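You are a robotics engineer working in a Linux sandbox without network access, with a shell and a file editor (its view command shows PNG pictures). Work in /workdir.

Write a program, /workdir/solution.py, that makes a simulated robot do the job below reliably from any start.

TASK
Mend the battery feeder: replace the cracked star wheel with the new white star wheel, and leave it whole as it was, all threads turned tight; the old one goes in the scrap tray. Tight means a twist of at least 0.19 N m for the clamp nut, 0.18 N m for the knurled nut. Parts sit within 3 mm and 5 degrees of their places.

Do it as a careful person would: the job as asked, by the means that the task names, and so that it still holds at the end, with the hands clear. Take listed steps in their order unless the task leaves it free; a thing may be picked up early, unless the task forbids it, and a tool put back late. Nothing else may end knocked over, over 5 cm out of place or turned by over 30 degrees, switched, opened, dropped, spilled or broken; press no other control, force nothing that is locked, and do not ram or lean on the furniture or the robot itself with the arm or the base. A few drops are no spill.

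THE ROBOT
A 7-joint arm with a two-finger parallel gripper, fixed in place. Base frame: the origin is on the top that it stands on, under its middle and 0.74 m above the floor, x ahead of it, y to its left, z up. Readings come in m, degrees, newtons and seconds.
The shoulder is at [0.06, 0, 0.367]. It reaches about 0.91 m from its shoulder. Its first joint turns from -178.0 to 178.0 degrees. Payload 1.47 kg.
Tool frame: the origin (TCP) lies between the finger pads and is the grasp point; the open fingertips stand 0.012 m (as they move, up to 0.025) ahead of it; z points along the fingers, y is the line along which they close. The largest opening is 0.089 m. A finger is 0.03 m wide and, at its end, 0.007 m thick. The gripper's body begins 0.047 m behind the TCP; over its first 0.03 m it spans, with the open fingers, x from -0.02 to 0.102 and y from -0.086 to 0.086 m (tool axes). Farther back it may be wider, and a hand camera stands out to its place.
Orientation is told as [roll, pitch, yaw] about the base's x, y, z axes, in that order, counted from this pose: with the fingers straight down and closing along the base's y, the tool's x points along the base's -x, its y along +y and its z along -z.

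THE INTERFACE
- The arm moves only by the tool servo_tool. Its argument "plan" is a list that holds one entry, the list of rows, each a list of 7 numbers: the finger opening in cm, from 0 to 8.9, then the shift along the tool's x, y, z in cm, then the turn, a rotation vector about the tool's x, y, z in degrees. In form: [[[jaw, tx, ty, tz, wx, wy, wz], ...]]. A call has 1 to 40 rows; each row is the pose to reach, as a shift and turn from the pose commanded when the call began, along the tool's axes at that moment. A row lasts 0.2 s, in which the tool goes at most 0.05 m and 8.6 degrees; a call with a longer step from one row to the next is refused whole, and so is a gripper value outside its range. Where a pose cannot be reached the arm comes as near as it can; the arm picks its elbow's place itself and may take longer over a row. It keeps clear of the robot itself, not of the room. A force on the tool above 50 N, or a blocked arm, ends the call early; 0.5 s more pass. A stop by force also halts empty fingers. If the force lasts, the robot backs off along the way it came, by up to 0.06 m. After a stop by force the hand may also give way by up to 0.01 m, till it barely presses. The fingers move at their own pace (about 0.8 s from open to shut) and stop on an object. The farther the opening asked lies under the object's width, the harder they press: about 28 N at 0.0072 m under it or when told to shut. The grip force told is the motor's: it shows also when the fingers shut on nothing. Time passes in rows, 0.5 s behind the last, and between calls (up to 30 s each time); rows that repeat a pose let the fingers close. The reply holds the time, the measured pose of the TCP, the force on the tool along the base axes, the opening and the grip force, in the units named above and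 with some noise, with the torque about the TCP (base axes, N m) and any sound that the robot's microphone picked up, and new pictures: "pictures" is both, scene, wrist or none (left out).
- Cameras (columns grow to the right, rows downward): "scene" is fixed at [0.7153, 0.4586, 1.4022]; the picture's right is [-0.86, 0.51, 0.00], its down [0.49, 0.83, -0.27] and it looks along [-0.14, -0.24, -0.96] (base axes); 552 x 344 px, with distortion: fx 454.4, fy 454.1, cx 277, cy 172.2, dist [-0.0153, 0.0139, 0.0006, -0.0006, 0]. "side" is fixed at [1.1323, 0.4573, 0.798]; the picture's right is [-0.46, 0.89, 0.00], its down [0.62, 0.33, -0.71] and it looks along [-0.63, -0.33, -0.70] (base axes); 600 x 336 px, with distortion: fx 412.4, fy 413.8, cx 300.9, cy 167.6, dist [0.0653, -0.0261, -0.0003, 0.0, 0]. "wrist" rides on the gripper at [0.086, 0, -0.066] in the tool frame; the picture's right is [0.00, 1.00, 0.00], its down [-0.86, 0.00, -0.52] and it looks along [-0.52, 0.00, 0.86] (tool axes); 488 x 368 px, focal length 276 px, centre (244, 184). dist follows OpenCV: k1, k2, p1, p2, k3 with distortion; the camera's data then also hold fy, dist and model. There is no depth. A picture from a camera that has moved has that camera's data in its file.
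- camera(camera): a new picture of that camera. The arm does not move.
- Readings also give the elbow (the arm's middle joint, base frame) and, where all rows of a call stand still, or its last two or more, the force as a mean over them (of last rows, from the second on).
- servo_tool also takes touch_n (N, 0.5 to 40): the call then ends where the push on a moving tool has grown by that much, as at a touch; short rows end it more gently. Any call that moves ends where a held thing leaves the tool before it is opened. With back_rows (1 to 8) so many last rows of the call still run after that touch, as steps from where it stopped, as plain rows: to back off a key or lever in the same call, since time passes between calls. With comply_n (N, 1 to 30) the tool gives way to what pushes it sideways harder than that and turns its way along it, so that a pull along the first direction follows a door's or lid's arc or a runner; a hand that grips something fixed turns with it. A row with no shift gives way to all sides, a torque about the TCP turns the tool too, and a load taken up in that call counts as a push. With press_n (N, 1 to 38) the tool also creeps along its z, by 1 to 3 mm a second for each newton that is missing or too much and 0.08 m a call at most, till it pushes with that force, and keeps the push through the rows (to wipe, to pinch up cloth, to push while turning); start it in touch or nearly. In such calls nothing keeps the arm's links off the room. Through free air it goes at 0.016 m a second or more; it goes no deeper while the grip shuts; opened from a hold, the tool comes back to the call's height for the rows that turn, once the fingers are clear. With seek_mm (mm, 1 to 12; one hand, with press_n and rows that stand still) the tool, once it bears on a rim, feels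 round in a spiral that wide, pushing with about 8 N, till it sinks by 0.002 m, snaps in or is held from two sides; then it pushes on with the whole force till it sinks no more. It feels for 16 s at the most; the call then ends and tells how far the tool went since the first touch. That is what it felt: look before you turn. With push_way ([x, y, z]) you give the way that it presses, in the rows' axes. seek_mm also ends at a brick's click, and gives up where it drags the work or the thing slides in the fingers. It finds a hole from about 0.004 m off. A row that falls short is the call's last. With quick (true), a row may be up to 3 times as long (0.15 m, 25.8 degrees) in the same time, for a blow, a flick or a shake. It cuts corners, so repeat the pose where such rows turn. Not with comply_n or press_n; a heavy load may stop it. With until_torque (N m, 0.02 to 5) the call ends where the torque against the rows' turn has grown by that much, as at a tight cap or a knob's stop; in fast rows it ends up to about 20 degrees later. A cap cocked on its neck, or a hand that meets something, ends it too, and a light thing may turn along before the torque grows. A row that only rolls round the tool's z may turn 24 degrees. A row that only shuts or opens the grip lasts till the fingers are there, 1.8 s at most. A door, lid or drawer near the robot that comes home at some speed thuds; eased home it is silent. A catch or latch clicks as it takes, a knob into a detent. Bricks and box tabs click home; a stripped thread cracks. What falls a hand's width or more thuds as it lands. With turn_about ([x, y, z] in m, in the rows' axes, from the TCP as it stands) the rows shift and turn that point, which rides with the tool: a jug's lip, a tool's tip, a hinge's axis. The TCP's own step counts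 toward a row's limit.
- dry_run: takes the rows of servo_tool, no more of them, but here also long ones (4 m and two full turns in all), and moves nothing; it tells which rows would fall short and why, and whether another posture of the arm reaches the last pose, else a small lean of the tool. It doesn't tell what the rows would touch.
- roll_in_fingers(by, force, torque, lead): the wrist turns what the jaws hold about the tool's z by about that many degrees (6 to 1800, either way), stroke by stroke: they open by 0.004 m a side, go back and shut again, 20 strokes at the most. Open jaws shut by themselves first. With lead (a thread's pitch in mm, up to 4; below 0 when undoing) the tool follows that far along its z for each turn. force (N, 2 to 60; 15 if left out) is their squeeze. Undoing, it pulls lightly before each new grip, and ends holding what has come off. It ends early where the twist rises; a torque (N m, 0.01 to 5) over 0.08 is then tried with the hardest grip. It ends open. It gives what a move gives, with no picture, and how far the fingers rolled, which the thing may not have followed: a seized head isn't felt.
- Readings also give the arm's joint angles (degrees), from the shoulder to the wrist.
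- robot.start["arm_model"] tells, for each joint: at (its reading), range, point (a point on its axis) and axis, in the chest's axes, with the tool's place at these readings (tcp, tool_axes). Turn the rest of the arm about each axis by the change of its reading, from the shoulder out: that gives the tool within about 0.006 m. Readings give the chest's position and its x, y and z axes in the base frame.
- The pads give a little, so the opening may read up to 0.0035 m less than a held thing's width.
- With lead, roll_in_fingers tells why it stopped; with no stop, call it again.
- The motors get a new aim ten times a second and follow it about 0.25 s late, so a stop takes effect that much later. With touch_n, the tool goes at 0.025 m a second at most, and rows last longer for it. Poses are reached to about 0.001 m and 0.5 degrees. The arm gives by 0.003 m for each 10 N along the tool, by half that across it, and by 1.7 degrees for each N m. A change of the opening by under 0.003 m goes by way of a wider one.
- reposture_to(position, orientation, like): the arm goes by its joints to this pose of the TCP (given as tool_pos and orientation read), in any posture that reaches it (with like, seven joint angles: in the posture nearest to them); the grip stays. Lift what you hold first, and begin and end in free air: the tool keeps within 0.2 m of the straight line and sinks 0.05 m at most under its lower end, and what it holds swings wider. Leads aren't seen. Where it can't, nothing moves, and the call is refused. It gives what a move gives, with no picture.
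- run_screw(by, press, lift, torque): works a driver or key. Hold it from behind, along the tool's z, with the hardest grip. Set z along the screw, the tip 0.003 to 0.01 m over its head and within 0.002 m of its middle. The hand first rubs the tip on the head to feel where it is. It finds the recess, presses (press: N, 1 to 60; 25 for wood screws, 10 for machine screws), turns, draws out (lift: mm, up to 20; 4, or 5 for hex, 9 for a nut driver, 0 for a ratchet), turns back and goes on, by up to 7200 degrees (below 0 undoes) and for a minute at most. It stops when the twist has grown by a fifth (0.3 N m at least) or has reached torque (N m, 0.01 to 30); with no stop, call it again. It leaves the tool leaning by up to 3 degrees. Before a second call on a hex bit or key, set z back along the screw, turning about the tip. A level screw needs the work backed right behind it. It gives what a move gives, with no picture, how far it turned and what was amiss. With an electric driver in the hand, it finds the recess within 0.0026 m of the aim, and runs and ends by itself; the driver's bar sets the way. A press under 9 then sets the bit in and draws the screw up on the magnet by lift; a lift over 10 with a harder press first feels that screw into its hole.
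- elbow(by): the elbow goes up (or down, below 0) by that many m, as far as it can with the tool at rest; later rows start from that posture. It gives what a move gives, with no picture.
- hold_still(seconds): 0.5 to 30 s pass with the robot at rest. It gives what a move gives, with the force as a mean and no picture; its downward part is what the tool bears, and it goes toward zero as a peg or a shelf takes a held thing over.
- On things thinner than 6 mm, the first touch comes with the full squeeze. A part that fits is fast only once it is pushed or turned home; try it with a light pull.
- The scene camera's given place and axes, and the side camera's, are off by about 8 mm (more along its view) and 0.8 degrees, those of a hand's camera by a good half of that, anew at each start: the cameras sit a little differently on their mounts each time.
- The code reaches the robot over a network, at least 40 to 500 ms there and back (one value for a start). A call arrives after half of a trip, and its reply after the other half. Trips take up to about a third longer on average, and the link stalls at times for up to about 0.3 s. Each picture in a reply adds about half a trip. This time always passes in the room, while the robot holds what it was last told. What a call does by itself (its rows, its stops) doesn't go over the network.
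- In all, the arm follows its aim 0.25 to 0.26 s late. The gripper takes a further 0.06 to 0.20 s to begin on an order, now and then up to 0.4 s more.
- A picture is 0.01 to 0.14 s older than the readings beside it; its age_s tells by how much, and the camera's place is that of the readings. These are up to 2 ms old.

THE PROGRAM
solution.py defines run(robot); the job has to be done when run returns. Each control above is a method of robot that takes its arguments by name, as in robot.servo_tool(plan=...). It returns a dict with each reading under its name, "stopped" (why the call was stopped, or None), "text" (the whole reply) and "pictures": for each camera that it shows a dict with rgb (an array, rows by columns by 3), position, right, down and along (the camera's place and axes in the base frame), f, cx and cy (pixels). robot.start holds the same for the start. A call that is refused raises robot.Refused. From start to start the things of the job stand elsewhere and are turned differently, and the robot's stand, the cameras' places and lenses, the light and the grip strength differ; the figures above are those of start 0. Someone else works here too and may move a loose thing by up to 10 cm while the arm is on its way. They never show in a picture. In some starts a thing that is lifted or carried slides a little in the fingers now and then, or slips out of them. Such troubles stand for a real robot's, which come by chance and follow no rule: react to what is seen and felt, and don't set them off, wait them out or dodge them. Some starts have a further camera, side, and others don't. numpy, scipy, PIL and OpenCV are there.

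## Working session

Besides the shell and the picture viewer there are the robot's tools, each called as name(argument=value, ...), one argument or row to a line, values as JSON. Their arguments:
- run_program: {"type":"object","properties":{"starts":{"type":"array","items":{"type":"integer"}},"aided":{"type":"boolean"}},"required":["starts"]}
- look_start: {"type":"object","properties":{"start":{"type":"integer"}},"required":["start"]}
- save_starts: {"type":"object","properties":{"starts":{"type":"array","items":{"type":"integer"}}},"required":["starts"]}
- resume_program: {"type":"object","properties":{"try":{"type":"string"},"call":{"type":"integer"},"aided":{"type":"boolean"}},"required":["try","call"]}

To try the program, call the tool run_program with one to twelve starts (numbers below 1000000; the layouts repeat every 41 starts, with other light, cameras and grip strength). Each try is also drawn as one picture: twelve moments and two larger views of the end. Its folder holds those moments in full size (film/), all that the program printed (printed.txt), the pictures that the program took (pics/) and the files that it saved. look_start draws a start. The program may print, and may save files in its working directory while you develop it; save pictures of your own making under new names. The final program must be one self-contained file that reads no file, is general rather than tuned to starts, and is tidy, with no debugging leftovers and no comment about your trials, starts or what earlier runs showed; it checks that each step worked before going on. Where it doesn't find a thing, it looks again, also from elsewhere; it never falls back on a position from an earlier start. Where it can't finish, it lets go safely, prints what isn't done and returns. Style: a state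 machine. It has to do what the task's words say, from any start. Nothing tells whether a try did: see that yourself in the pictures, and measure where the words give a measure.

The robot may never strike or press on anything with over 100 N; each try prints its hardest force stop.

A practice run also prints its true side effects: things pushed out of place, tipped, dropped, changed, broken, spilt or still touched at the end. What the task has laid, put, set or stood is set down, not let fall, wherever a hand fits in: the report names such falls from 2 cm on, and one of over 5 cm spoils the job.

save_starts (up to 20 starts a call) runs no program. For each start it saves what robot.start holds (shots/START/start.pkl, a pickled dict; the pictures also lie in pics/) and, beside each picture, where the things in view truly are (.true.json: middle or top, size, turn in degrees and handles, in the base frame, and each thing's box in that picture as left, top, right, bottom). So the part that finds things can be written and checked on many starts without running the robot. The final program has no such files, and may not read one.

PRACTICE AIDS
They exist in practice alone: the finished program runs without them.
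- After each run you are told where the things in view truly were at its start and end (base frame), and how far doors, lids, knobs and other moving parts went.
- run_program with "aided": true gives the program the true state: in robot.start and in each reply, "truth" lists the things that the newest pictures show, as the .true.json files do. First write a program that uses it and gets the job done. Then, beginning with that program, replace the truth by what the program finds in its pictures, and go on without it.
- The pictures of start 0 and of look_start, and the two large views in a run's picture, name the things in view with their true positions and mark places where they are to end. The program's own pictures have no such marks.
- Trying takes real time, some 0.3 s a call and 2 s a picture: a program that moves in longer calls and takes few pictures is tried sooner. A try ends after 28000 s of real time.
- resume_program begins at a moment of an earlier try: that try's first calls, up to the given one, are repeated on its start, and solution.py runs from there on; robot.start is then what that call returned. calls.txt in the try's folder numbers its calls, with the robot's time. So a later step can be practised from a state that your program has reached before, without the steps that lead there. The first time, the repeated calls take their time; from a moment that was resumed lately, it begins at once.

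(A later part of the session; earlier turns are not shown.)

View /workdir/v/m.png

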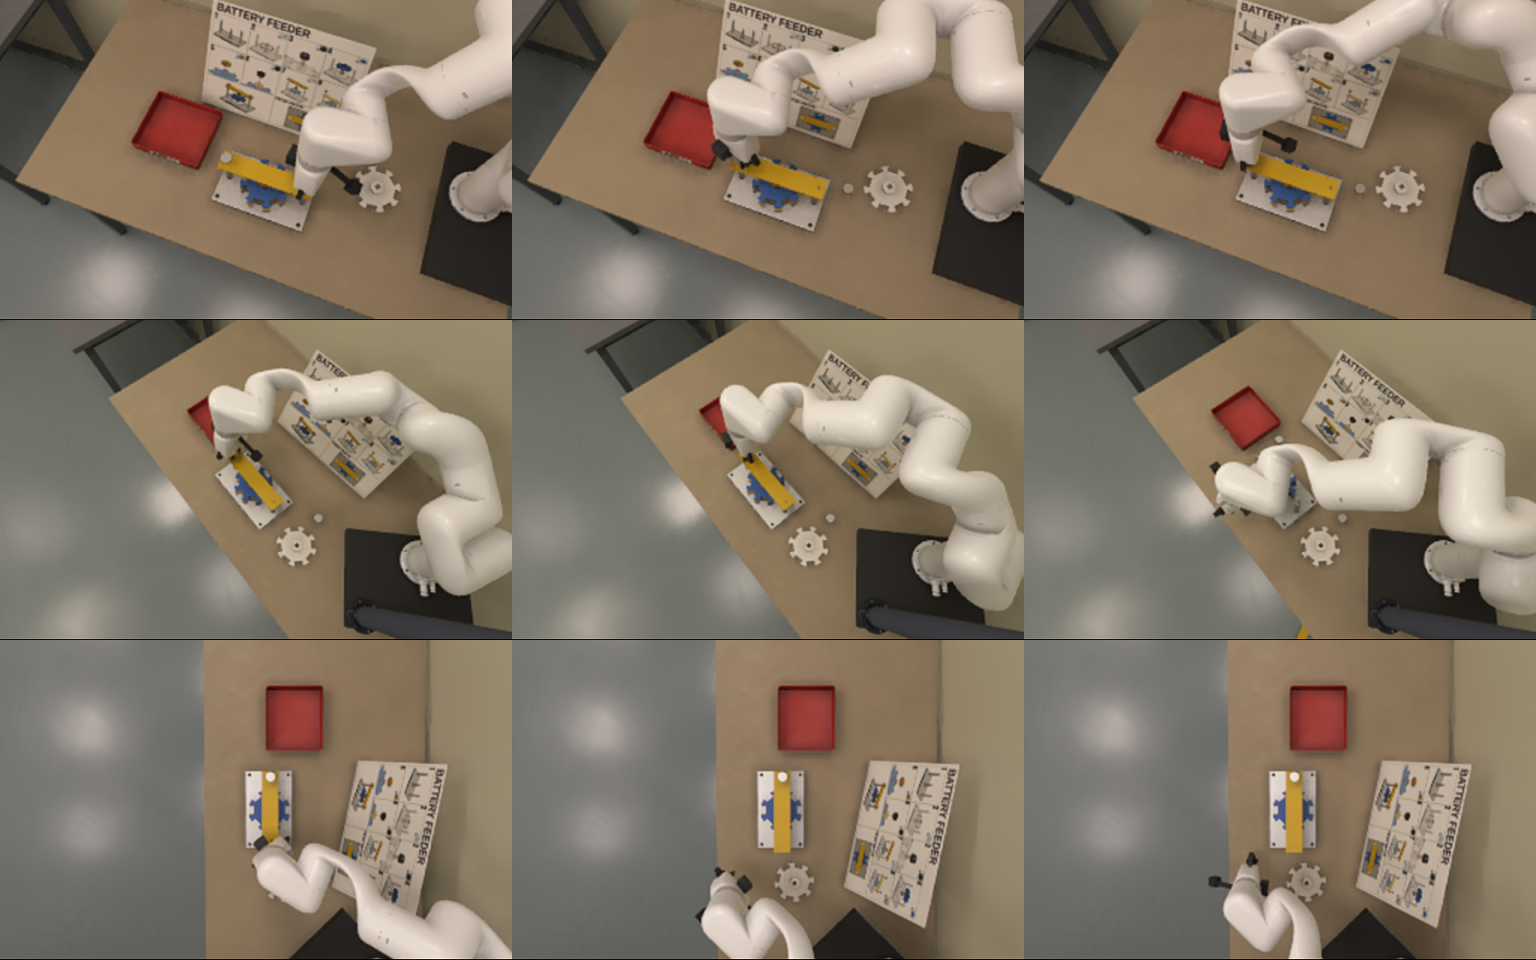

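```bash
cd /workdir; wc -l dev/src/*.py; cat dev/src/f_job.py
```

```text
   168 dev/src/a_geometry.py
   218 dev/src/b_parts.py
   300 dev/src/c_vision.py
    94 dev/src/d_arm.py
   376 dev/src/e_bench.py
   824 dev/src/f_job.py
    31 dev/src/t_posture.py
    20 dev/src/t_survey.py
    51 dev/src/x_drop.py
    94 dev/src/z_debug.py
  2176 total


# ---------------------------------------------------------------- the job

class State(Enum):
    SURVEY = auto()
    CHOOSE = auto()
    SEARCH = auto()
    UNSCREW = auto()
    PICK_UP = auto()
    RETRIEVE = auto()
    DRAG = auto()
    PUT_DOWN = auto()
    LAY_DOWN = auto()
    FIT = auto()
    START_THREAD = auto()
    RUN_DOWN = auto()
    TIGHTEN = auto()
    INSPECT = auto()
    RECOVER = auto()
    GIVE_UP = auto()
    DONE = auto()


class Job:
    """One method for each state; each returns the next state or raises Trouble."""
    STROKE = 150        # the last joint swings this far either way while turning a nut
    TIGHT = (0.29, 0.26, 0.23)    # N m, aimed at grip by grip; all have a margin over what is asked
    TILTS = range(-30, 46, 15)    # of the tool, for turning a toppled part
    MOST_ATTEMPTS = 16    # grips and troubles with any one part
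    FETCHING = (State.SEARCH, State.RETRIEVE, State.DRAG)

    def __init__(self, robot):
        self.robot, self.arm = robot, Arm(robot)
        self.bench = None
        self.part = self.target = self.in_hand = None
        self.stud = None
        self.lost, self.put_off = set(), set()
        self.scrapped = False
        self.attempts = Counter()

    def run(self):
        state = State.SURVEY
        while state is not State.DONE:
            try:
                state = getattr(self, state.name.lower())()
            except (Trouble, self.robot.Refused) as trouble:
                self.note_trouble(trouble)
                if state in self.FETCHING and self.in_hand is None and self.part in TAKE_OFF[:-1]:
                    self.put_off.add(self.part)
                state = State.RECOVER
            if self.attempts[self.part] > self.MOST_ATTEMPTS and state is not State.DONE:
                state = State.GIVE_UP

    def note_trouble(self, trouble):
        print(f"Trouble: {trouble}.")
        self.attempts[self.part] += 1

    # ------------------------------------------------------------ moving

    def check(self):
        """Make sure that the last move ran to its end and that a held part is still there."""
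        if self.in_hand is not None and not self.holding():
            raise Trouble(f"the {self.part.name} has left the fingers")
        if self.arm.stopped:
            raise Trouble(f"the arm was stopped: {self.arm.stopped}")

    def holding(self):
        return abs(self.arm.width - self.part.span) < 5 * MM and self.arm.reading["finger_force"] > 5

    @contextmanager
    def heading_for(self, goal):
        """If the way to this pose fails, see to it that later plans avoid the pose."""
        try:
            yield
        except (Trouble, self.robot.Refused):
            if self.bench and (self.in_hand is None or self.holding()):
                self.bench.snags.append(goal)
            raise

    def go(self, goal, step=0.04):
        for _ in range(2):
            self.arm.move(goal, step)
            self.check()
            if np.linalg.norm(self.arm.tool[:3, 3] - goal[:3, 3]) < 5 * MM:
                return
        raise Trouble("the arm falls short")

    def rise(self, by, step=0.04):
        self.go(shifted(self.arm.tool, by * UP), step)

    def ease(self, by):
        """Shift the tool slowly, and stop if it catches on something."""
        self.arm.move(shifted(self.arm.tool, by), 0.005, touch_n=14)
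        self.check()

    def load(self):
        """Points on the underside of the held part, in the tool's frame."""
        if self.in_hand is None:
            return np.zeros((0, 3))
        return apply(self.in_hand, self.part.hull)

    def headroom(self, goal, points):
        """How high both ends of a swing must be for the arm and for points on the tool to clear all."""
        path = self.arm.sweep(goal)
        levels = np.linspace(path[0][1][2, 3], path[-1][1][2, 3], len(path))
        riders = np.array([np.vstack([apply(forearm, FOREARM), apply(tool, points)]) - level * UP
                           for (forearm, tool), level in zip(path, levels)])
        ceiling = self.bench.ceiling(riders) if self.bench else Bench.LEAFLET_TOP + 0.02
        return float(np.max(ceiling - riders[..., 2]))

    def travel(self, goal, opening=None):
        """Go up, across and down to a pose, clear of all that stands on the table."""
        arm = self.arm
        arm.raise_elbow()
        points = np.vstack([hand_points(max(arm.width, opening or 0)), self.load()])
        hover = goal
        for _ in range(3):
            height = self.headroom(hover, points)
            hover = shifted(goal, max(0.0, height - goal[2, 3]) * UP)
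            if arm.tool[2, 3] < height - 4 * MM:
                self.rise(height - arm.tool[2, 3])
        with self.heading_for(goal):
            arm.swing(hover)
            self.check()
        if opening is not None:
            arm.jaw = opening
        if np.linalg.norm(arm.tool[:3, 3] - goal[:3, 3]) > 3 * MM:
            self.go(goal, 0.025)

    def settle(self, goal):
        """Take out what is left of the arm's error at this pose."""
        for _ in range(3):
            error = inverse(self.arm.tool) @ goal
            if np.linalg.norm(error[:3, 3]) < 0.45 * MM and np.linalg.norm(turn_of(error)) < 0.5:
                return
            self.arm.move(goal)
            self.check()

    def reach_down(self, goal):
        """Bring the open fingers down round a part, feeling for anything in the way."""
        with self.heading_for(goal):
            self.go(shifted(goal, 0.026 * UP), 0.02)
            self.arm.move(shifted(goal, 0.004 * UP), 0.005, touch_n=6)
            self.check()
        self.settle(goal)

    def foot(self):
        """The height of the held part's foot."""
        return (self.arm.tool @ self.in_hand)[2, 3]

    def feel_down(self, z, force):
        """Lower the held part till it touches something or its foot is at z."""
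        self.arm.move(shifted(self.arm.tool, (z - self.foot()) * UP), 0.003, touch_n=force)
        if not self.holding():
            self.check()

    def easiest(self, places, in_hand, maps, wrist=None):
        """Of these poses of the part, the one that suits the hand best, and its effort."""
        def effort(place):
            tool = place @ inverse(in_hand)
            turn = wrist_angle(tool) - (wrist_angle(self.arm.tool) if wrist is None else wrist)
            cost = abs(turn) / (400 if wrist is None else 10) + 5.0 * self.bench.turned_round(self.part, place)
            return cost + self.bench.effort(tool, self.part.opening, maps)
        return min(((place, effort(place)) for place in places), key=lambda option: option[1])

    # ------------------------------------------------------------ gripping

    def take(self, place, tool):
        """Grip the part, which lies at this place, with the tool at that pose, and lift it clear."""
        part, arm, bench = self.part, self.arm, self.bench
        self.attempts[part] += 1
        self.reach_down(tool)
        arm.set_jaw(0.0)
        if not self.holding():
            raise Trouble(f"the fingers did not get the {part.name}")
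        self.in_hand = inverse(arm.tool) @ place
        self.in_hand[1, 3] = 0.0
        del bench.places[part]
        bench.fitted.discard(part)
        self.lift_clear()

    def lift_clear(self):
        """Ease the held part off its stud, or off its place and out from under the robot's mounting plate."""
        if self.bench.on_stud(self.part, self.arm.tool @ self.in_hand):
            self.ease(max(self.part.stud_top + 4 * MM - self.foot(), 5 * MM) * UP)
            return
        self.ease(0.025 * UP)
        corners = PLATE.outline
        offsets = apply(self.arm.tool, self.load())[:, :2] - corners.mean(0)
        beyond = np.abs(offsets) - np.ptp(corners, axis=0) / 2
        if beyond.max(1).min() < 3 * MM:
            axis = beyond.mean(0).argmax()
            self.ease(np.eye(3)[axis] * np.copysign(6 * MM - beyond[:, axis].min(), offsets[:, axis].mean()))

    def let_go(self):
        self.bench.places[self.part] = self.arm.tool @ self.in_hand
        self.in_hand = None
        self.arm.set_jaw(self.part.opening)

    def look_at_held(self):
        """Measure how the part lies in the fingers. Returns the view, or None if it cannot tell."""
        view = self.arm.look()
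        self.check()
        seen = self.bench.held(view, self.part, self.in_hand)
        if seen is None:
            return None
        self.in_hand = seen
        return view

    def destinations(self, kind):
        """The poses that the part may be given on its seat, in the tray or on the table."""
        part, bench = self.part, self.bench
        if kind == "seat":
            place, step = bench.feeder @ part.seat, 15 if part.pitch or not part.period else part.period
        elif kind == "tray":
            tray = bench.places[TRAY]
            reach = gap(tray, pose(SHOULDER))
            reach += np.clip(np.clip(reach, 0.235, 0.815) - reach, -0.01, 0.01)
            place, step = upright(*polar(reach, azimuth(tray[:3, 3])), TRAY_FLOOR), 15
        else:
            if not bench.has_spot(part):
                bench.choose_spot(part)
            place, step = bench.spots[part], 180 if part is BAR else 15
        return [place @ upright(0, 0, 0, yaw) for yaw in range(0, 360, step)]

    def plan_grip(self):
        """The grip that serves both where the part is and where it goes, or None."""
        part, bench = self.part, self.bench
        place, maps = bench.places[part], bench.maps(part)
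        yaws = range(0, 360, 180 if part is BAR else 15)
        shifts = [(0, 0, 0)]
        if part not in bench.fitted and not bench.on_table(place):
            shifts = [(x, 0, z) for x in ((0, 42, -42) if part is BAR else (0,)) for z in (0, 2, 4)]
        for shift, self.target in product(np.array(shifts) * MM, dict.fromkeys((self.target, "table"))):
            places = self.destinations(self.target)
            best, least, there = None, np.inf, {}
            for tilt, yaw in product(part.tilts, yaws):
                if abs(tilt) / 12 > least or tilt and part.pitch and self.target == "seat":
                    continue
                grip, kind = shifted(part.grip(yaw, tilt), shift), (tilt, yaw if len(places) <= 4 else 0)
                effort = self.easiest([place], inverse(grip), maps)[1] + abs(tilt) / 12
                if effort < least and kind not in there:
                    there[kind] = self.easiest(places, inverse(grip), maps)[1]
                if effort + there.get(kind, 0) < least:
                    best, least = grip, effort + there[kind]
            if best is not None:
                return best
        return None

    def layings(self):
        """The poses of the tool in which it can lay a small part down.

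        Each comes with its effort, and with that of the grip that would go on turning the part there.
        """
        part, maps, options = self.part, self.bench.maps(self.part), []
        for place, yaw in product(self.bench.clearings(part), range(0, 360, 30)):
            point = np.r_[place, part.radius + 4 * MM]
            again = self.bench.effort(part.pinch(point, yaw, self.TILTS[-1]), part.opening, maps)
            for tool in (part.pinch(point, yaw, tilt) for tilt in self.TILTS[:3]):
                options.append((tool, self.bench.effort(tool, part.opening, maps), min(again, 15)))
        return [option for option in options if np.isfinite(option[1])]

    def best_laying(self, layings, in_hand):
        """The one that leaves the part upright, else on its rim, else on its head; and its cost."""
        fingers = np.vstack(finger_sections(self.part.span, 1))
        best, least = None, np.inf
        for tool, cost, again in layings:
            place = tool @ in_hand
            lean = lean_of(place)
            if lean < 22:
                cost += lean / 4
            elif 75 < lean < 110 and place[:2, 2] @ tool[:2, 0] < 0:
                cost += 15 + again + abs(lean - 90) / 4
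            elif lean > 165:
                cost += 50 + again + (180 - lean) / 4
            else:
                continue
            if cost < least:
                fall = apply(place, self.part.hull)[:, 2].min() - apply(tool, fingers)[:, 2].min()
                best, least = min((best, least), (tool, cost + max(0.0, fall / MM)), key=SUPPORT)
        return best, least

    def plan_turn(self):
        """The grip on a toppled part with which it can be turned toward upright, or None."""
        part, bench = self.part, self.bench
        place, maps, layings = bench.places[part], bench.maps(part), self.layings()
        axis, core = place[:3, 2], apply(place, (0, 0, part.middle[2] + part.shape[0].foot / 3))
        best, least = None, np.inf
        for yaw, tilt, slide in product(range(0, 360, 15), self.TILTS, range(-12, 13, 4)):
            tool = part.pinch(core, bearing(axis) + yaw, tilt, slide * MM)
            if abs(tool[:3, 1] @ axis) > 0.2:
                continue
            effort = bench.effort(shifted(tool, -2.5 * MM * UP), part.opening, maps) + abs(slide) / 8
            if effort < least:
                effort += self.best_laying(layings, inverse(tool) @ place)[1]
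            if effort < least:
                best, least = inverse(place) @ tool, effort
        return best

    def plan_drag(self):
        """The tool's pose on top of a hemmed-in part, and the level shift that takes the part into the open."""
        part, bench = self.part, self.bench
        hull, maps, heights = apply(bench.places[part], part.hull), bench.maps(part), bench.heights(part)
        top = hull[hull[:, 2] > hull[:, 2].max() - 3 * MM].mean(0)
        room = bench.room(heights * (heights > hull[:, 2].min() + 4 * MM))
        best, most = None, -np.inf
        for heading, lean, yaw, ahead in product(range(0, 360, 15), (0, 25, 50), range(0, 360, 90), (0, 0.2)):
            way = apply(upright(0, 0, 0, heading), (0.03, 0, 0))
            tool = pressing(top + ahead * way, heading, lean, yaw)
            spare = [bench.read(room, hull + share * way) for share in (0.3, 0.6, 1)]
            gain = (np.min(spare, 1).sum() + np.mean(spare)) / (3 * MM) - lean / 20 - 20 * ahead
            if gain > most:
                gain -= max(bench.effort(shifted(tool, share * way), 0.0, maps) for share in (0, 0.5, 1))
            if gain > most:
                best, most = (tool, way), gain
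        if best is None or part in bench.fitted:
            raise Trouble(f"the hand has no room to get at the {part.name}")
        return best

    # ------------------------------------------------------------ looking

    def rough_feeder(self):
        """The feeder's rough pose, from any camera; the arm moves aside if it hides the bar."""
< truncated lines 337-508 >
... State.UNSCREW
        return State.RETRIEVE if part in astray else State.PICK_UP

    def search(self):
        thing = next(iter(self.lost - self.put_off))
        if thing is TRAY:
            self.find_tray()
        else:
            self.part = thing
            self.find(thing)
        self.lost.remove(thing)
        return State.CHOOSE

    def unscrew(self):
        """Turn a nut off its stud, stroke by stroke, till a light pull lifts it."""
        part, arm, bench = self.part, self.arm, self.bench
        rise = max(0.0, bench.places[part][2, 3] - part.seat[2, 3])
        z = (part.seat @ part.grip(0))[2, 3] + rise
        self.travel(hand_at(*(bench.feeder @ part.seat)[:2, 3], z + 0.05, self.STROKE), part.opening)
        view = arm.look()
        if part in bench.fitted and bench.seated(view, part) is None:
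            bench.fitted.remove(part)
            raise Trouble(f"the {part.name} does not show on its seat")
        place = shifted(bench.feeder_in(view) @ part.seat, rise * UP)
        self.reach_down(hand_at(*place[:2, 3], z, self.STROKE))
        in_hand = inverse(arm.tool) @ place
        in_hand[:2, 3] = 0.0
        swing = 2 * self.STROKE
        lead = part.pitch * swing / 360
        for stroke in range(1, 15):
            arm.jaw = 0.0
            arm.roll(-swing, -lead, wait=1)
            bench.fitted.discard(part)
            self.check()
            if abs(arm.width - part.span) > 4 * MM:
                raise Trouble(f"the fingers did not get the {part.name}")
            if rise + stroke * MM > 4.5 * MM and not self.resists_pull():
                self.in_hand = in_hand
                del bench.places[part]
                self.rise(0.012, 0.006)
                return State.PUT_DOWN
            self.swing_open(self.STROKE, z + np.clip(7 * MM - rise, 0, 0.9 * lead * stroke))
        raise Trouble(f"the {part.name} does not come off")

    def swing_open(self, wrist, z):
        """Open the fingers round a nut and turn the last joint to this angle, ending at height z."""
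        arm = self.arm
        arm.jaw = self.part.span + 10 * MM
        arm.roll(wrist - arm.joints[6], arm.tool[2, 3] - z, wait=1)
        self.check()

    def resists_pull(self, slack=0.0):
        """Pull lightly on the gripped nut; if its thread holds it, go back."""
        arm, pull, z = self.arm, 4.4 * MM, self.arm.tool[2, 3]
        arm.send([(0, 0, -pull - slack, 0, 0, 0)] * 4)
        holds = arm.tool[2, 3] < z + 1.2 * MM or arm.reading.get("mean force", arm.reading["contact_force"])[2] < -3
        if holds:
            arm.send([(0, 0, pull, 0, 0, 0)])
        return holds

    def pick_up(self):
        """Look at the part from right above it, grip it and lift it clear."""
        part, arm, bench = self.part, self.arm, self.bench
        for _ in range(4):
            grip, before = self.plan_grip(), bench.places[part]
            if grip is None:
                return State.DRAG
            self.travel(shifted(before @ grip, 0.06 * UP), part.opening)
            view = arm.look()
            if part in bench.fitted:
                place = bench.seated(view, part)
            else:
                place = bench.spot(view, part, before[:2, 3], 0.13, before[2, 3])
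            if place is None:
                bench.fitted.discard(part)
                raise Trouble(f"the {part.name} is not where it was")
            if part in bench.fitted:
                place = upright(*place[:2, 3], part.seat[2, 3], yaw_of(place))
            bench.note(part, place)
            place = bench.places[part]
            if part.pitch or not part.period:
                grip = upright(0, 0, 0, yaw_of(before) - yaw_of(place)) @ grip
            if gap(place, before) < 8 * MM and abs(wrap(hand_yaw(place @ grip) - hand_yaw(arm.tool))) < 8:
                break
        else:
            raise Trouble(f"the {part.name} does not stay put")
        if part not in bench.fitted:
            bench.spots[part] = place
        self.take(place, place @ grip)
        return State.FIT if self.target == "seat" else State.PUT_DOWN

    def retrieve(self):
        """Pick up a part that has fallen on something or has toppled."""
        part, place = self.part, self.bench.places[self.part]
        toppled = part.small and lean_of(place) > 35
        grip = self.plan_turn() if toppled else self.plan_grip()
        if grip is None:
            return State.DRAG
        self.travel(shifted(place @ grip, 0.05 * UP), part.opening)
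        self.take(place, place @ grip)
        return State.LAY_DOWN if toppled else State.PUT_DOWN

    def drag(self):
        """Draw a part that the fingers cannot get round into the open, under their shut tips."""
        arm = self.arm
        tool, way = self.plan_drag()
        self.attempts[self.part] += 2
        self.travel(shifted(tool, 0.04 * UP), 0.0)
        arm.move(shifted(tool, -8 * MM * UP), 0.003, touch_n=2)
        arm.move(shifted(arm.tool, way), 0.003, press_n=4, push_way=(-arm.tool[2, :3]).tolist())
        self.lost.add(self.part)
        self.rise(0.04, 0.01)
        return State.SEARCH

    def lay_down(self):
        """Lay down a small part that is held aslant, as near to upright as the hand can tilt."""
        tool, _ = self.best_laying(self.layings(), self.in_hand)
        if tool is None:
            raise Trouble(f"the hand has no room to lay the {self.part.name} down")
        self.travel(shifted(tool, 0.025 * UP))
        self.feel_down(self.foot() - 0.045, 3.5)
        self.let_go()
        self.lost.add(self.part)
        self.rise(0.04, 0.008)
        return State.SEARCH

    def put_down(self):
        """Set the held part down, in the tray or at its spot on the table."""
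        part, arm, bench = self.part, self.arm, self.bench
        place, effort = self.easiest(self.destinations(self.target), self.in_hand, bench.maps())
        if not np.isfinite(effort):
            if part.small and lean_of(self.in_hand) < 160:
                return State.LAY_DOWN
            self.target = "table"
            bench.choose_spot(part)
            raise Trouble(f"the hand has no room to set the {part.name} down")
        self.travel(shifted(place @ inverse(self.in_hand), 0.045 * UP))
        yaw = hand_yaw(arm.tool)
        measured = self.look_at_held() is not None
        place = place @ upright(0, 0, 0, yaw - hand_yaw(place @ inverse(self.in_hand)))
        self.go(shifted(place @ inverse(self.in_hand), 0.038 * UP))
        self.feel_down(place[2, 3] - 6 * MM, 3.5)
        if not measured:
            self.feel_down(place[2, 3] - 6 * MM, 7)
        elif self.foot() > place[2, 3] + 5 * MM:
            self.rise(0.03, 0.01)
            bench.block(place, part.radius)
            self.target = "table"
            bench.choose_spot(part)
            raise Trouble(f"something is in the way of the {part.name}")
        self.let_go()
        bench.spots.pop(part, None)
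        bench.places[part] = upright(*bench.places[part][:2, 3], place[2, 3], yaw_of(bench.places[part]))
        self.scrapped |= self.target == "tray"
        self.rise(0.06, 0.02)
        seen = bench.spot(arm.look(), part, place[:2, 3], 0.03, place[2, 3])
        if seen is None:
            raise Trouble(f"the {part.name} is not where it was set down")
        bench.note(part, seen)
        return State.CHOOSE

    def fit(self):
        """Line the held part up over its stud and lower it."""
        part, arm, bench = self.part, self.arm, self.bench
        places = self.destinations("seat")
        seat, _ = self.easiest(places, self.in_hand, bench.maps(), -self.STROKE if part.pitch else None)
        lift = (part.stud_top - seat[2, 3]) * UP
        self.travel(shifted(seat @ inverse(self.in_hand), lift + 0.012 * UP))
        view = self.look_at_held()
        if view is None or not self.fit_to_use():
            self.target = "table"
            return State.PUT_DOWN
        seat = bench.feeder_in(view, [(part.shape, view.tool @ self.in_hand)]) @ inverse(bench.feeder) @ seat
        if part.pitch or not part.period:
            seat = seat @ upright(0, 0, 0, hand_yaw(arm.tool) - hand_yaw(seat @ inverse(self.in_hand)))
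        home = seat @ inverse(self.in_hand)
        self.go(shifted(home, lift + 7 * MM * UP), 0.004)
        self.settle(shifted(home, lift + 3 * MM * UP))
        self.stud = seat[:2, 3]
        if part.pitch:
            self.feel_down(seat[2, 3], 4)
            return State.START_THREAD
        self.feel_down(seat[2, 3] - 4 * MM, 9)
        seeks = 0
        while not self.is_down(seat):
            if seeks == 2:
                raise Trouble(f"the {part.name} does not go on")
            seeks += 1
            arm.rest(3, press_n=8, seek_mm=3, push_way=(-arm.tool[2, :3]).tolist())
            self.feel_down(seat[2, 3] - 4 * MM, 9)
        self.let_go()
        return self.confirm_seated()

    def is_down(self, seat):
        """Whether the held part has come down to its seat; it may have slid or tipped in the fingers."""
        level = seat[2, 3] + 1.5 * MM
        if self.part is BAR or self.foot() > level:
            if self.look_at_held() is None or lean_of(self.arm.tool @ self.in_hand) > 4:
                raise Trouble(f"the {self.part.name} has caught on something")
        return self.foot() < level

    def fit_to_use(self):
        """Whether the held part lies well enough in the fingers to be fitted as it is."""
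        lean, off = 180 - lean_of(self.in_hand), np.linalg.norm(self.in_hand[:2, 3])
        if self.part.pitch:
            return lean < 2.5 and off < 2.5 * MM
        return self.part is not BAR or off < 0.015

    def confirm_seated(self):
        part, bench = self.part, self.bench
        bench.places[part] = bench.feeder @ part.seat
        self.rise(0.06, 0.02)
        place = bench.seated(self.arm.look(), part)
        if place is None:
            place = self.examine(part, apply(bench.places[part], part.middle))
        if place is None or not bench.at_seat(part, place):
            raise Trouble(f"the {part.name} does not show on its seat")
        bench.fitted.add(part)
        bench.spots.pop(part, None)
        return State.CHOOSE

    def start_thread(self):
        """Give the nut its first turn under a light push, and try the thread by a pull."""
        part, arm = self.part, self.arm
        swing, press = 2 * self.STROKE, 2 * MM
        arm.send([(0, 0, press, 0, 0, 0)])
        arm.roll(swing, part.pitch * swing / 360, rate=8.2, until_torque=0.12,
                 turn_about=self.in_hand[:3, 3].tolist())
        self.check()
        if not self.resists_pull(press):
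            raise Trouble(f"the {part.name} has not caught its thread")
        self.let_go()
        self.settle(hand(*self.stud, arm.tool[2, 3], hand_yaw(arm.tool)))
        return State.RUN_DOWN

    def run_down(self):
        """Turn the nut on, stroke by stroke, till the twist rises."""
        part, arm = self.part, self.arm
        swing = 2 * self.STROKE
        lead = part.pitch * swing / 360
        z, lowest = arm.tool[2, 3], (part.seat @ part.grip(0))[2, 3]
        for _ in range(12):
            self.swing_open(-self.STROKE, max(z, lowest))
            arm.jaw = 0.0
            arm.roll(swing, lead, wait=1, until_torque=0.1)
            if abs(arm.width - part.span) > 4 * MM:
                raise Trouble(f"the fingers did not get the {part.name}")
            if arm.stopped:
                return State.TIGHTEN
            z -= 0.9 * lead
        raise Trouble(f"the {part.name} does not come down to its seat")

    def tighten(self):
        """Turn on in small steps till the twist is high enough at two of them running."""
        part, arm = self.part, self.arm
        for enough in self.TIGHT:
            self.swing_open(-30, (part.seat @ part.grip(0))[2, 3] + 0.5 * MM)
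            idle = arm.twist
            arm.set_jaw(0.0)
            idle = (idle + arm.twist) / 3
            twists = [0.0]
            while arm.joints[6] < 60:
                arm.roll(6 if twists[-1] < 0.07 else 3)
                self.check()
                twists.append(arm.twist - idle)
                if np.mean(twists[-2:]) > enough or twists[-1] > enough + 0.12:
                    print(f"The {part.name} is tightened to {np.mean(twists[-2:]):.2f} N m.")
                    arm.set_jaw(part.opening)
                    return self.confirm_seated()
            if np.mean(twists[-5:]) < 0.06 and max(twists) < 0.15:
                self.note_trouble(f"the {part.name} is not down yet")
                return State.RUN_DOWN
        raise Trouble(f"the {part.name} does not come tight")

    def inspect(self):
        """Make sure that the cracked wheel is still in the tray, and leave the hand clear."""
        bench = self.bench
        self.part = CRACKED
        self.find_tray()
        if bench.spot(self.arm.look(), CRACKED, bench.places[TRAY][:2, 3], 0.04, TRAY_FLOOR) is None:
            self.find(CRACKED)
        if not self.scrapped:
            raise Trouble("the cracked star wheel is not in the tray")
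        self.rise(max(0.0, 0.3 - self.arm.tool[2, 3]))
        print("The feeder is mended and the cracked star wheel is in the scrap tray.")
        return State.DONE

    def recover(self):
        """Get the hand clear and go on from what it holds."""
        arm, part, bench = self.arm, self.part, self.bench
        if bench is None:
            return State.SURVEY
        if self.in_hand is not None and self.holding():
            with suppress(Trouble):
                self.lift_clear()
                self.target = "table"
                return State.PUT_DOWN
        if self.in_hand is not None:
            self.let_go()
        elif part is not None:
            arm.set_jaw(part.opening)
        if part is not None and part not in bench.fitted:
            self.lost.add(part)
        if arm.tool[2, 3] < 0.22:
            self.rise(0.05, 0.01)
        return State.CHOOSE

    def give_up(self):
        """Set down whatever is held, clear the hand and tell what is left to do."""
        arm, bench = self.arm, self.bench
        if self.in_hand is not None and self.holding():
            self.target = "table"
            with suppress(Trouble, self.robot.Refused):
                self.put_down()
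        with suppress(Trouble, self.robot.Refused):
            if self.in_hand is not None:
                if self.holding():
                    self.feel_down(-6 * MM, 4)
                self.let_go()
            self.ease(0.06 * UP)
            self.rise(max(0.0, 0.25 - arm.tool[2, 3]))
        left = [] if self.scrapped else ["the cracked star wheel is not in the scrap tray"]
        left += [f"the {part.name} is not in place" for part in PUT_ON if bench and part not in bench.fitted]
        print(f"Not done: {'; '.join(left) or 'the last check'}.")
        return State.DONE


def run(robot):
    Job(robot).run()
```

```bash
cd /workdir; cat dev/src/e_bench.py
```

```text
# ---------------------------------------------------------------- the workbench

class Bench:
    """The table's surface, the feeder's pose and the place of every thing that is not held.

    Maps lie in the feeder's frame, turned so that +y is the back, where the leaflet leans.
    """
    CELL = 3 * MM
    HALF = 200
    LEAFLET_SLOPE, LEAFLET_TOP = 2.0, 0.275
    BACK, WALL = 0.3, 0.42    # no part goes behind the first line, and no part of the hand behind the second
    OVERHANG = 0.025    # a wheel may come this much nearer to the table's edge than to a thing

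    def __init__(self, feeder, views):
        self.feeder = feeder
        self.local = level_grid((0, 0), self.HALF * self.CELL, self.CELL)
        beyond = (np.abs(self.local) - (0.125, 0.075)).max(2)
        beside = (beyond > 0.015) & (beyond < 0.06)
        self.table, self.seen = np.zeros((2, *beyond.shape), bool)
        tints = []
        for view in views:
            colours, shown = view.flatten(self.to_base(self.local), 0.0)
            tinted = tint(cv2.GaussianBlur(colours, (0, 0), 0.9))
            tints.append(np.median(tinted[beside & shown], 0))
            self.table |= shown & (np.abs(tinted - tints[-1]) < (0.45, 0.05, 0.07)).all(2)
            self.seen |= shown
        self.table_tint = np.median(tints, 0)
        self.table = self.opened(self.table, 3)
        if np.percentile(self.local[self.table][:, 1], (2, 98)).sum() < 0:
            self.feeder = feeder @ upright(0, 0, 0, 180)
            self.table, self.seen = np.flip([self.table, self.seen], (1, 2)).copy()
        self.places = {part: self.feeder @ part.seat for part in TAKE_OFF}
        self.fitted = set(TAKE_OFF)
        self.spots = {}
        self.snags = []    # poses of the tool that the arm has failed to reach
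        self.fixtures = np.zeros(self.table.shape, np.float32)

    def map_fixtures(self):
        """Take what stands unexplained behind the feeder for the leaflet, and add stand and wall."""
        known = self.relief(self.things()) > 0
        self.table |= self.grown(known, 0.009) > 0
        behind = self.opened(self.seen & ~self.table & (self.local[..., 1] > 0.1), 11)
        _, labels, stats, _ = cv2.connectedComponentsWithStats(behind.astype(np.uint8))
        behind &= stats[labels, cv2.CC_STAT_AREA] * self.CELL ** 2 > 0.025
        depth = np.zeros(self.table.shape, np.float32)
        for row in range(1, len(depth)):
            depth[row] = (depth[row - 1] + self.CELL) * behind[row]
        leaflet = cv2.dilate(depth, np.ones((1, 15), np.uint8)) * self.LEAFLET_SLOPE
        self.fixtures = np.maximum(np.minimum(leaflet, self.LEAFLET_TOP), self.relief([(STAND, np.eye(4))]))
        self.fixtures[self.local[..., 1] > self.WALL] = 1.0
        self.table &= self.local[..., 1] < self.BACK

    @staticmethod
    def opened(image, cells):
        """The map without what is narrower than so many cells."""
        square = np.ones((cells, cells), np.uint8)
        return cv2.morphologyEx(image.astype(np.float32), cv2.MORPH_OPEN, square).astype(image.dtype)

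    def grown(self, image, by):
        return widened(image.astype(np.float32), round(by / self.CELL))

    def to_base(self, places):
        return places @ self.feeder[:2, :2].T + self.feeder[:2, 3]

    def cells(self, points):
        """Column and row of points of the base frame."""
        local = (points[..., :2] - self.feeder[:2, 3]) @ self.feeder[:2, :2]
        return np.clip(np.round(local / self.CELL).astype(np.int32) + self.HALF, 0, 2 * self.HALF)

    def read(self, image, points):
        cells = self.cells(points)
        return image[cells[..., 1], cells[..., 0]]

    def things(self, without=None):
        """Shape and pose of the feeder's frame and of every thing at rest."""
        return [(FRAME, self.feeder)] + [(thing.shape, place) for thing, place in self.places.items()
                                         if thing is not without]

    def screens(self, without):
        """Shape and pose of all that may hide a thing."""
        return self.things(without) + [([PLATE], np.eye(4))]

    def barred(self):
        """The heights of the fixtures that no part can lie under."""
        return self.fixtures * ~PLATE.covers(self.to_base(self.local), 2 * self.CELL)

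    def relief(self, things):
        heights = np.zeros(self.table.shape, np.float32)
        rims = [apply(place, solid.corners) for shape, place in things for solid in shape if not solid.hole]
        for rim in sorted(rims, key=lambda points: points[:, 2].max()):
            cv2.fillPoly(heights, [cv2.convexHull(self.cells(rim))], float(rim[:, 2].max()))
        return heights

    def heights(self, without=None):
        return np.maximum(self.fixtures, self.relief(self.things(without)))

    def on_stud(self, part, place):
        return gap(place, self.feeder @ part.seat) < 8 * MM and place[2, 3] > part.seat[2, 3] - 5 * MM

    def at_seat(self, part, place):
        seat = self.feeder @ part.seat
        return gap(place, seat) < 2.2 * MM and -3.5 * MM < place[2, 3] - seat[2, 3] < 2.5 * MM and lean_of(place) < 4

    def turned_round(self, part, place):
        """Whether the bar or the blue wheel would sit on its seat another way round than it did."""
        return part in (BAR, BLUE) and self.at_seat(part, place) and abs(yaw_of(inverse(self.feeder) @ place)) > 45

    def in_tray(self, place):
        return np.abs(apply(inverse(self.places[TRAY]), place[:3, 3])).max() < 0.05 and place[2, 3] < 0.02

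    @staticmethod
    def on_table(place):
        return abs(place[2, 3]) < 3 * MM and lean_of(place) < 4

    def can_wait(self, part):
        """Whether the part is a nut that lies on the table, where it is in no other part's way."""
        return part.pitch and apply(self.places[part], part.hull)[:, 2].min() < 4 * MM

    def may_rest(self, part, place):
        """Whether the part, at this place, would neither float nor sink into the table, a fixture or its twin."""
        if any(np.linalg.norm(apply(there, part.middle) - apply(place, part.middle)) < 0.012
               for other, there in self.places.items() if other is not part and other.shape is part.shape):
            return False
        body = apply(place, np.vstack([part.hull * (share, share, 1) for share in (1, 0.6, 0.3)]))
        floats = (body[:, 2] - self.read(self.grown(self.heights(part), 0.006), body)).min()
        sinks = (self.read(self.barred(), body) - body[:, 2]).max()
        return floats < 6 * MM and sinks < 0.02

    def screened(self, part, point, eye):
        """The share of a part with its middle at this point that other things hide from the eye."""
        rim = point + np.c_[ring(0.8 * part.radius, count=8), np.zeros(8)]
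        return np.any([hidden(rim, eye, shape, place, 2 * MM) for shape, place in self.screens(part)], 0).mean()

    # ------------------------------------------------------------ seeing

    def coloured(self, thing, colours):
        seen = tint(colours) - self.table_tint
        return ((seen > thing.colour[:, 0]) & (seen < thing.colour[:, 1])).all(-1)

    def stands_out(self, thing, colours):
        """Which colours are the thing's, and not those of the table or of a shadow on it."""
        light, red, blue = np.moveaxis(tint(colours) - self.table_tint, -1, 0)
        return self.coloured(thing, colours) & ((np.abs(blue - red) > 0.055) | (light < -0.85))

    def has_colour(self, view, thing, solid, place):
        pixels = view.project(apply(place, np.c_[0.75 * solid.points, np.full(len(solid.points), solid.top)]))
        shown = view.shows(pixels)
        return shown.mean() > 0.3 and self.coloured(thing, view.sample(pixels[shown])).mean() > 0.5

    def spot(self, view, thing, centre, radius, z=0.0):
        """The pose of a thing that stands upright at this height near the centre, or None."""
        shape, others, reaches = thing.shape, self.screens(thing), REACHES
        if thing is TRAY:
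            shape, reaches = TRAY_BLOCK, (24, 16, 8) + REACHES
            view = view.flooded(self.coloured(TRAY, view.smooth))
        taken = [place for other, place in self.places.items()
                 if TRAY not in (thing, other) and other is not thing and abs(place[2, 3] - z) < 5 * MM]

        def measure(start):
            return fit([view], shape, lambda v: start @ upright(v[0], v[1], 0, v[2]), (0.003, 0.003, 6),
                       others, reaches)

        best, least = None, 0.5
        for start in scan(view, shape[0], z, centre, radius, thing.yaws(), 6,
                          lambda colours: self.coloured(thing, colours)):
            if least > 0.75 or any(gap(start, place) < 0.012 for place in taken):
                continue
            if self.has_colour(view, thing, shape[0], start):
                best, least = max((best, least), measure(start), key=SUPPORT)
        if best is None:
            return None
        if thing is BAR:
            return max((measure(best @ upright(x * MM, 0)) for x in range(-15, 16, 3)), key=SUPPORT)[0]
        if shape is WHEEL_SHAPE:
            return max((best, best @ upright(0, 0, 0, 45)),
                       key=lambda place: Trace(view, WHEEL_SHAPE[2:], place, (), 2).support(place))
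        return best

    def suspects(self, view, part, centre):
        """Places where the view shows the part's colour, or a nut's brass, and no known thing explains it."""
        floor = self.opened(self.relief(self.things(part)), 7)
        points = np.dstack([self.to_base(self.local), floor + part.middle[2]])
        near = np.linalg.norm(points[..., :2] - centre, axis=2) < 0.26
        table = near & ~self.opened(~self.table, 49) & (self.barred() == 0)
        found = []
        for thing, size in [(part, part.radius)] + [(DISC, 7 * MM)] * bool(part.pitch):
            mask = self.stands_out(thing, view.smooth) * view.clear
            covers = [view.silhouette(apply(place, solid.corners))
                      for shape, place in self.screens(part) for solid in shape]
            for cover in [cover for cover in covers if (mask & cover).sum() > 0.4 * (view.clear & cover).sum()]:
                mask[widened(cover, 4) > 0] = 0
            share = (view.sample(view.project(points), mask) * table).astype(np.float32)
            share = cv2.GaussianBlur(share, (0, 0), size / 2 / self.CELL)
            found += [(points[peak], share[peak] - 2 * np.linalg.norm(points[peak][:2] - centre))
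                      for peak in islice(peaks_of(share, 0.2, int(2 * part.radius / self.CELL)), 2)]
        return [point for point, _ in sorted(found, key=SUPPORT, reverse=True)]

    def locate(self, views, part, centre):
        """The pose of a part that lies anyhow near the centre, or None."""
        flat = level_grid(centre, 2 * part.radius, part.radius / 12)
        levels = centre[2] + np.arange(-1, 1, 0.07) * max(0.025, 0.7 * part.radius)
        places = np.vstack([np.dstack([flat, np.full(flat.shape[:2], z)]) for z in levels if z > 0])
        floor = np.where(self.grown(self.barred(), 0.012) > 0, np.inf, self.opened(self.relief(self.things(part)), 7))
        free = places[..., 2] > self.read(floor, places)
        classes = partial(self.stands_out, part), partial(self.coloured, DISC)
        guesses = []
        for attitude, *scores in zip(part.attitudes(),
                                     *(likeness(view, part, centre, places, classes) for view in views)):
            score = np.mean(scores, 0) * free
            guesses.append((shifted(attitude, places.reshape(-1, 3)[score.argmax()]), score.max()))
        best, least, others = None, 1.05, self.screens(part)
        for guess, score in sorted(guesses, key=SUPPORT)[-8:]:
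            middle = guess @ pose(part.middle)
            place, _ = fit(views, part.shape, lambda v: middle @ pose(v[:3], v[3:]) @ pose(-part.middle),
                           [0.1 * part.radius] * 3 + [4] * 3, others, REACHES if part.small else (12, 8, 6) + REACHES)
            support = np.mean([Trace(view, part.shape, place, others, 1.5).support(place) for view in views])
            if min(score, support) > 0.35 and score + support > least and self.may_rest(part, place):
                best, least = place, score + support
        return best

    def seated(self, view, part):
        """The part's pose if the view shows it on its seat, else None."""
        seat, others = self.feeder @ part.seat, self.things(part)
        starts = [seat @ upright(0, 0, 0, yaw) for yaw in (part.yaws()[::2] if part.pitch else [0])]
        place, support = max((fit([view], part.shape, lambda v: start @ upright(*v),
                                  (0.4 * MM, 0.4 * MM, 2 * MM, 4), others) for start in starts),
                             key=SUPPORT)
        return place if support > 0.45 and self.at_seat(part, place) else None

    def slid(self, view, place):
        """How far along its length the bar is off this place; an end that shows or is missing tells."""
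        along, shifts = np.arange(-220, 221, 2) * MM, np.arange(-110, 111, 2) * MM
        pixels = view.project(apply(place, [(x, 0.012, BAR_SHAPE[0].top) for x in along]))
        inside = np.abs(along - shifts[:, None]) < BAR_SHAPE[0].outline.max()
        wrong = ((inside != self.coloured(BAR, view.sample(pixels))) & view.shows(pixels)).sum(1)
        return shifts[np.argmin(wrong + 3 * (np.abs(shifts) > MM))]

    def held(self, view, part, in_hand):
        """The part's pose in the tool's frame as the view shows it, or None."""
        pad = fingertip(part.span) - 5 * MM
        if part is BAR:
            in_hand = in_hand @ upright(self.slid(view, view.tool @ in_hand), 0)

        def measure(guess, spread):
            def place_of(v):
                return view.tool @ pose(v[:3] + (0, 0, pad), (v[3], v[4], 0)) @ pose((0, 0, -pad)) \
                    @ guess @ upright(0, 0, 0, v[5])
            place, support = fit([view], part.shape, place_of, spread)
            return inverse(view.tool) @ place, support

        loose = (3 * MM, 0.7 * MM, 3 * MM, 0.7, 6, 6)
        spins = part.yaws()[::2] if part.pitch else [0]
        best, support = max((measure(in_hand @ upright(0, 0, 0, spin), loose) for spin in spins), key=SUPPORT)
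        steady, firm = measure(in_hand @ upright(0, 0, 0, yaw_of(inverse(in_hand) @ best)),
                               (1.5 * MM, 0.5 * MM, 0.2 * MM, 0.2, 0.3, 3))
        if firm > max(0.5, support - 0.04):
            return steady
        if support < 0.65:
            for x, z, tilt in product((0, -5 * MM, 5 * MM), (0, 4 * MM, 8 * MM), (0, -12, 12, -24, 24, -36, 36)):
                guess = pose((x, 0, z + pad), (0, tilt, 0)) @ pose((0, 0, -pad)) @ in_hand
                best, support = max((best, support), measure(guess, loose), key=SUPPORT)
                if support > 0.75:
                    break
        return best if support > 0.55 else None

    def note(self, thing, place):
        """Record a thing's place, with the turn nearest to the one that it had."""
        if thing in self.places and thing.period:
            turn = yaw_of(self.places[thing]) - yaw_of(place)
            place = place @ upright(0, 0, 0, thing.period * round(turn / thing.period))
        self.places[thing] = place

    def feeder_in(self, view, held=()):
        """The feeder's pose as this view shows it, which takes out the arm's own error there."""
        others = self.things()[1:] + list(held)
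        return fit([view], FRAME, lambda v: self.feeder @ upright(v[0], v[1], 0, v[2]),
                   (0.15 * MM, 0.15 * MM, 0.05), others, (2, 1.5))[0]

    # ------------------------------------------------------------ planning

    def effort(self, tool, width, maps):
        """How awkward a pose of the tool is; infinite if it cannot be taken."""
        def clearances(points):
            return np.array([np.min(points[:, 2] - self.read(heights, points)) for heights in maps])

        close, wide = clearances(apply(tool, hand_points(width)))
        if close < -1 * MM:
            return np.inf
        joints = posture(tool)
        bend, twist, wrist = joints[3], abs(joints[4]), abs(joints[6])
        if not 36 < bend < 174 or twist > 80 or joints[5] < -88 or wrist > 169:
            return np.inf
        if clearances(apply(arm_frames(joints)[0], FOREARM)).min() < 5 * MM:
            return np.inf
        strain = max(0.0, 60 - bend) / 15 + max(0.0, bend - 167) / 5 + (twist / 50) ** 2 + (wrist / 160) ** 4
        strain += max(0.0, twist - 60) / 5 + max(0.0, wrist - 160) / 2
        strain += max(0.0, 22 - abs(joints[0] - azimuth(POLE))) / 3
        snags = sum(gap(tool, snag) < 0.02 and np.linalg.norm(turn_of(inverse(snag) @ tool)) < 25
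                    for snag in self.snags)
        return strain + 2.0 * (wide < -1 * MM) + 6.0 * snags

    def maps(self, without=None):
        """Height maps with a narrow and with a wide berth."""
        heights = self.heights(without)
        return self.grown(heights, 0.003), self.grown(heights, 0.009)

    def ceiling(self, points):
        """The heights that points have to keep in passing; the arm itself goes round its stand's pole."""
        return np.clip(self.read(self.grown(self.heights(), 0.018), points), 0.04, self.LEAFLET_TOP) + 0.018

    def block(self, place, radius):
        """Keep clear of a place where something unknown was felt."""
        self.table &= np.linalg.norm(self.to_base(self.local) - place[:2, 3], axis=2) > min(radius, 0.07)

    def access(self, part, spot, maps):
        """The share of the hand's turns in which it can hold the part on this spot with ease."""
        return np.mean([self.effort(spot @ part.grip(yaw, part.tilts[0]), part.opening, maps) < 3
                        for yaw in range(0, 360, 180 if part is BAR else 45)])

    def has_spot(self, part):
        """Whether a place is reserved for the part and nothing has come to stand on it or too near."""
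        if part not in self.spots or not self.access(part, self.spots[part], self.maps(part)):
            return False
        return not self.read(self.relief(self.things(part)), apply(self.spots[part], part.hull)).any()

    def room(self, heights, overhang=0.0):
        """How far each place is from all that stands on the table, and from the table's edge."""
        free, firm = (cv2.distanceTransform(mask.astype(np.uint8), cv2.DIST_L2, 5) * self.CELL
                      for mask in (heights == 0, self.table))
        return np.minimum(free, firm + overhang)

    def booked(self, part):
        """The height map as it will be with the other parts on their spots."""
        spots = [(BAR_BERTH if other is BAR else other.shape, spot)
                 for other, spot in self.spots.items() if other is not part]
        return np.maximum(self.heights(part), self.relief(spots))

    def clearings(self, part):
        """Free places for a small part with the most room for a tilted hand."""
        places = self.to_base(self.local)
        stretch = np.abs(np.linalg.norm(places - SHOULDER[:2], axis=2) - 0.52)
        room = self.room(self.heights(part)) * (self.room(self.booked(part)) > part.radius + 0.02) * (stretch < 0.19)
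        return [places[peak] for peak in islice(peaks_of(room, 0.03, 20), 10)]

    def choose_spot(self, part):
        """Reserve a free place on the table, near the part's seat, where the hand has room."""
        self.spots.pop(part, None)
        heights = self.booked(part)
        room = self.room(heights, self.OVERHANG * (part.shape is WHEEL_SHAPE))
        places = self.to_base(self.local[::3, ::3].reshape(-1, 2))
        stretch = np.abs(np.linalg.norm(places - SHOULDER[:2], axis=1) - 0.475)
        way = np.linalg.norm(places - (self.feeder @ part.seat)[:2, 3], axis=1)
        options = []
        for yaw in yaw_of(self.feeder) + (np.arange(0, 180, 30) if part is BAR else np.zeros(1)):
            if part is BAR:
                spine = np.outer(np.linspace(-0.1, 0.1, 9), upright(0, 0, 0, yaw)[:2, 0])
                spare = self.read(room, places[:, None] + spine).min(1) - 0.024
            else:
                spare = self.read(room, places) - part.radius
            cost = way + 6 * np.maximum(0, 0.035 - spare) + 3 * np.maximum(0, stretch - 0.2)
            options += [(cost[k], *places[k], yaw) for k in np.flatnonzero((spare > 0.012) & (stretch < 0.26))]
        maps = self.grown(heights, 0.009), self.grown(heights, 0.021)
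        best, least = None, np.inf
        for cost, x, y, yaw in sorted(options):
            if cost >= least:
                break
            spot = upright(x, y, 0, yaw)
            share = self.access(part, spot, maps)
            cost += 0.4 * max(0.0, 0.375 - share)
            if share and cost < least:
                best, least = spot, cost
        if best is None:
            raise Trouble(f"there is no room to put the {part.name} down")
        self.spots[part] = best
```

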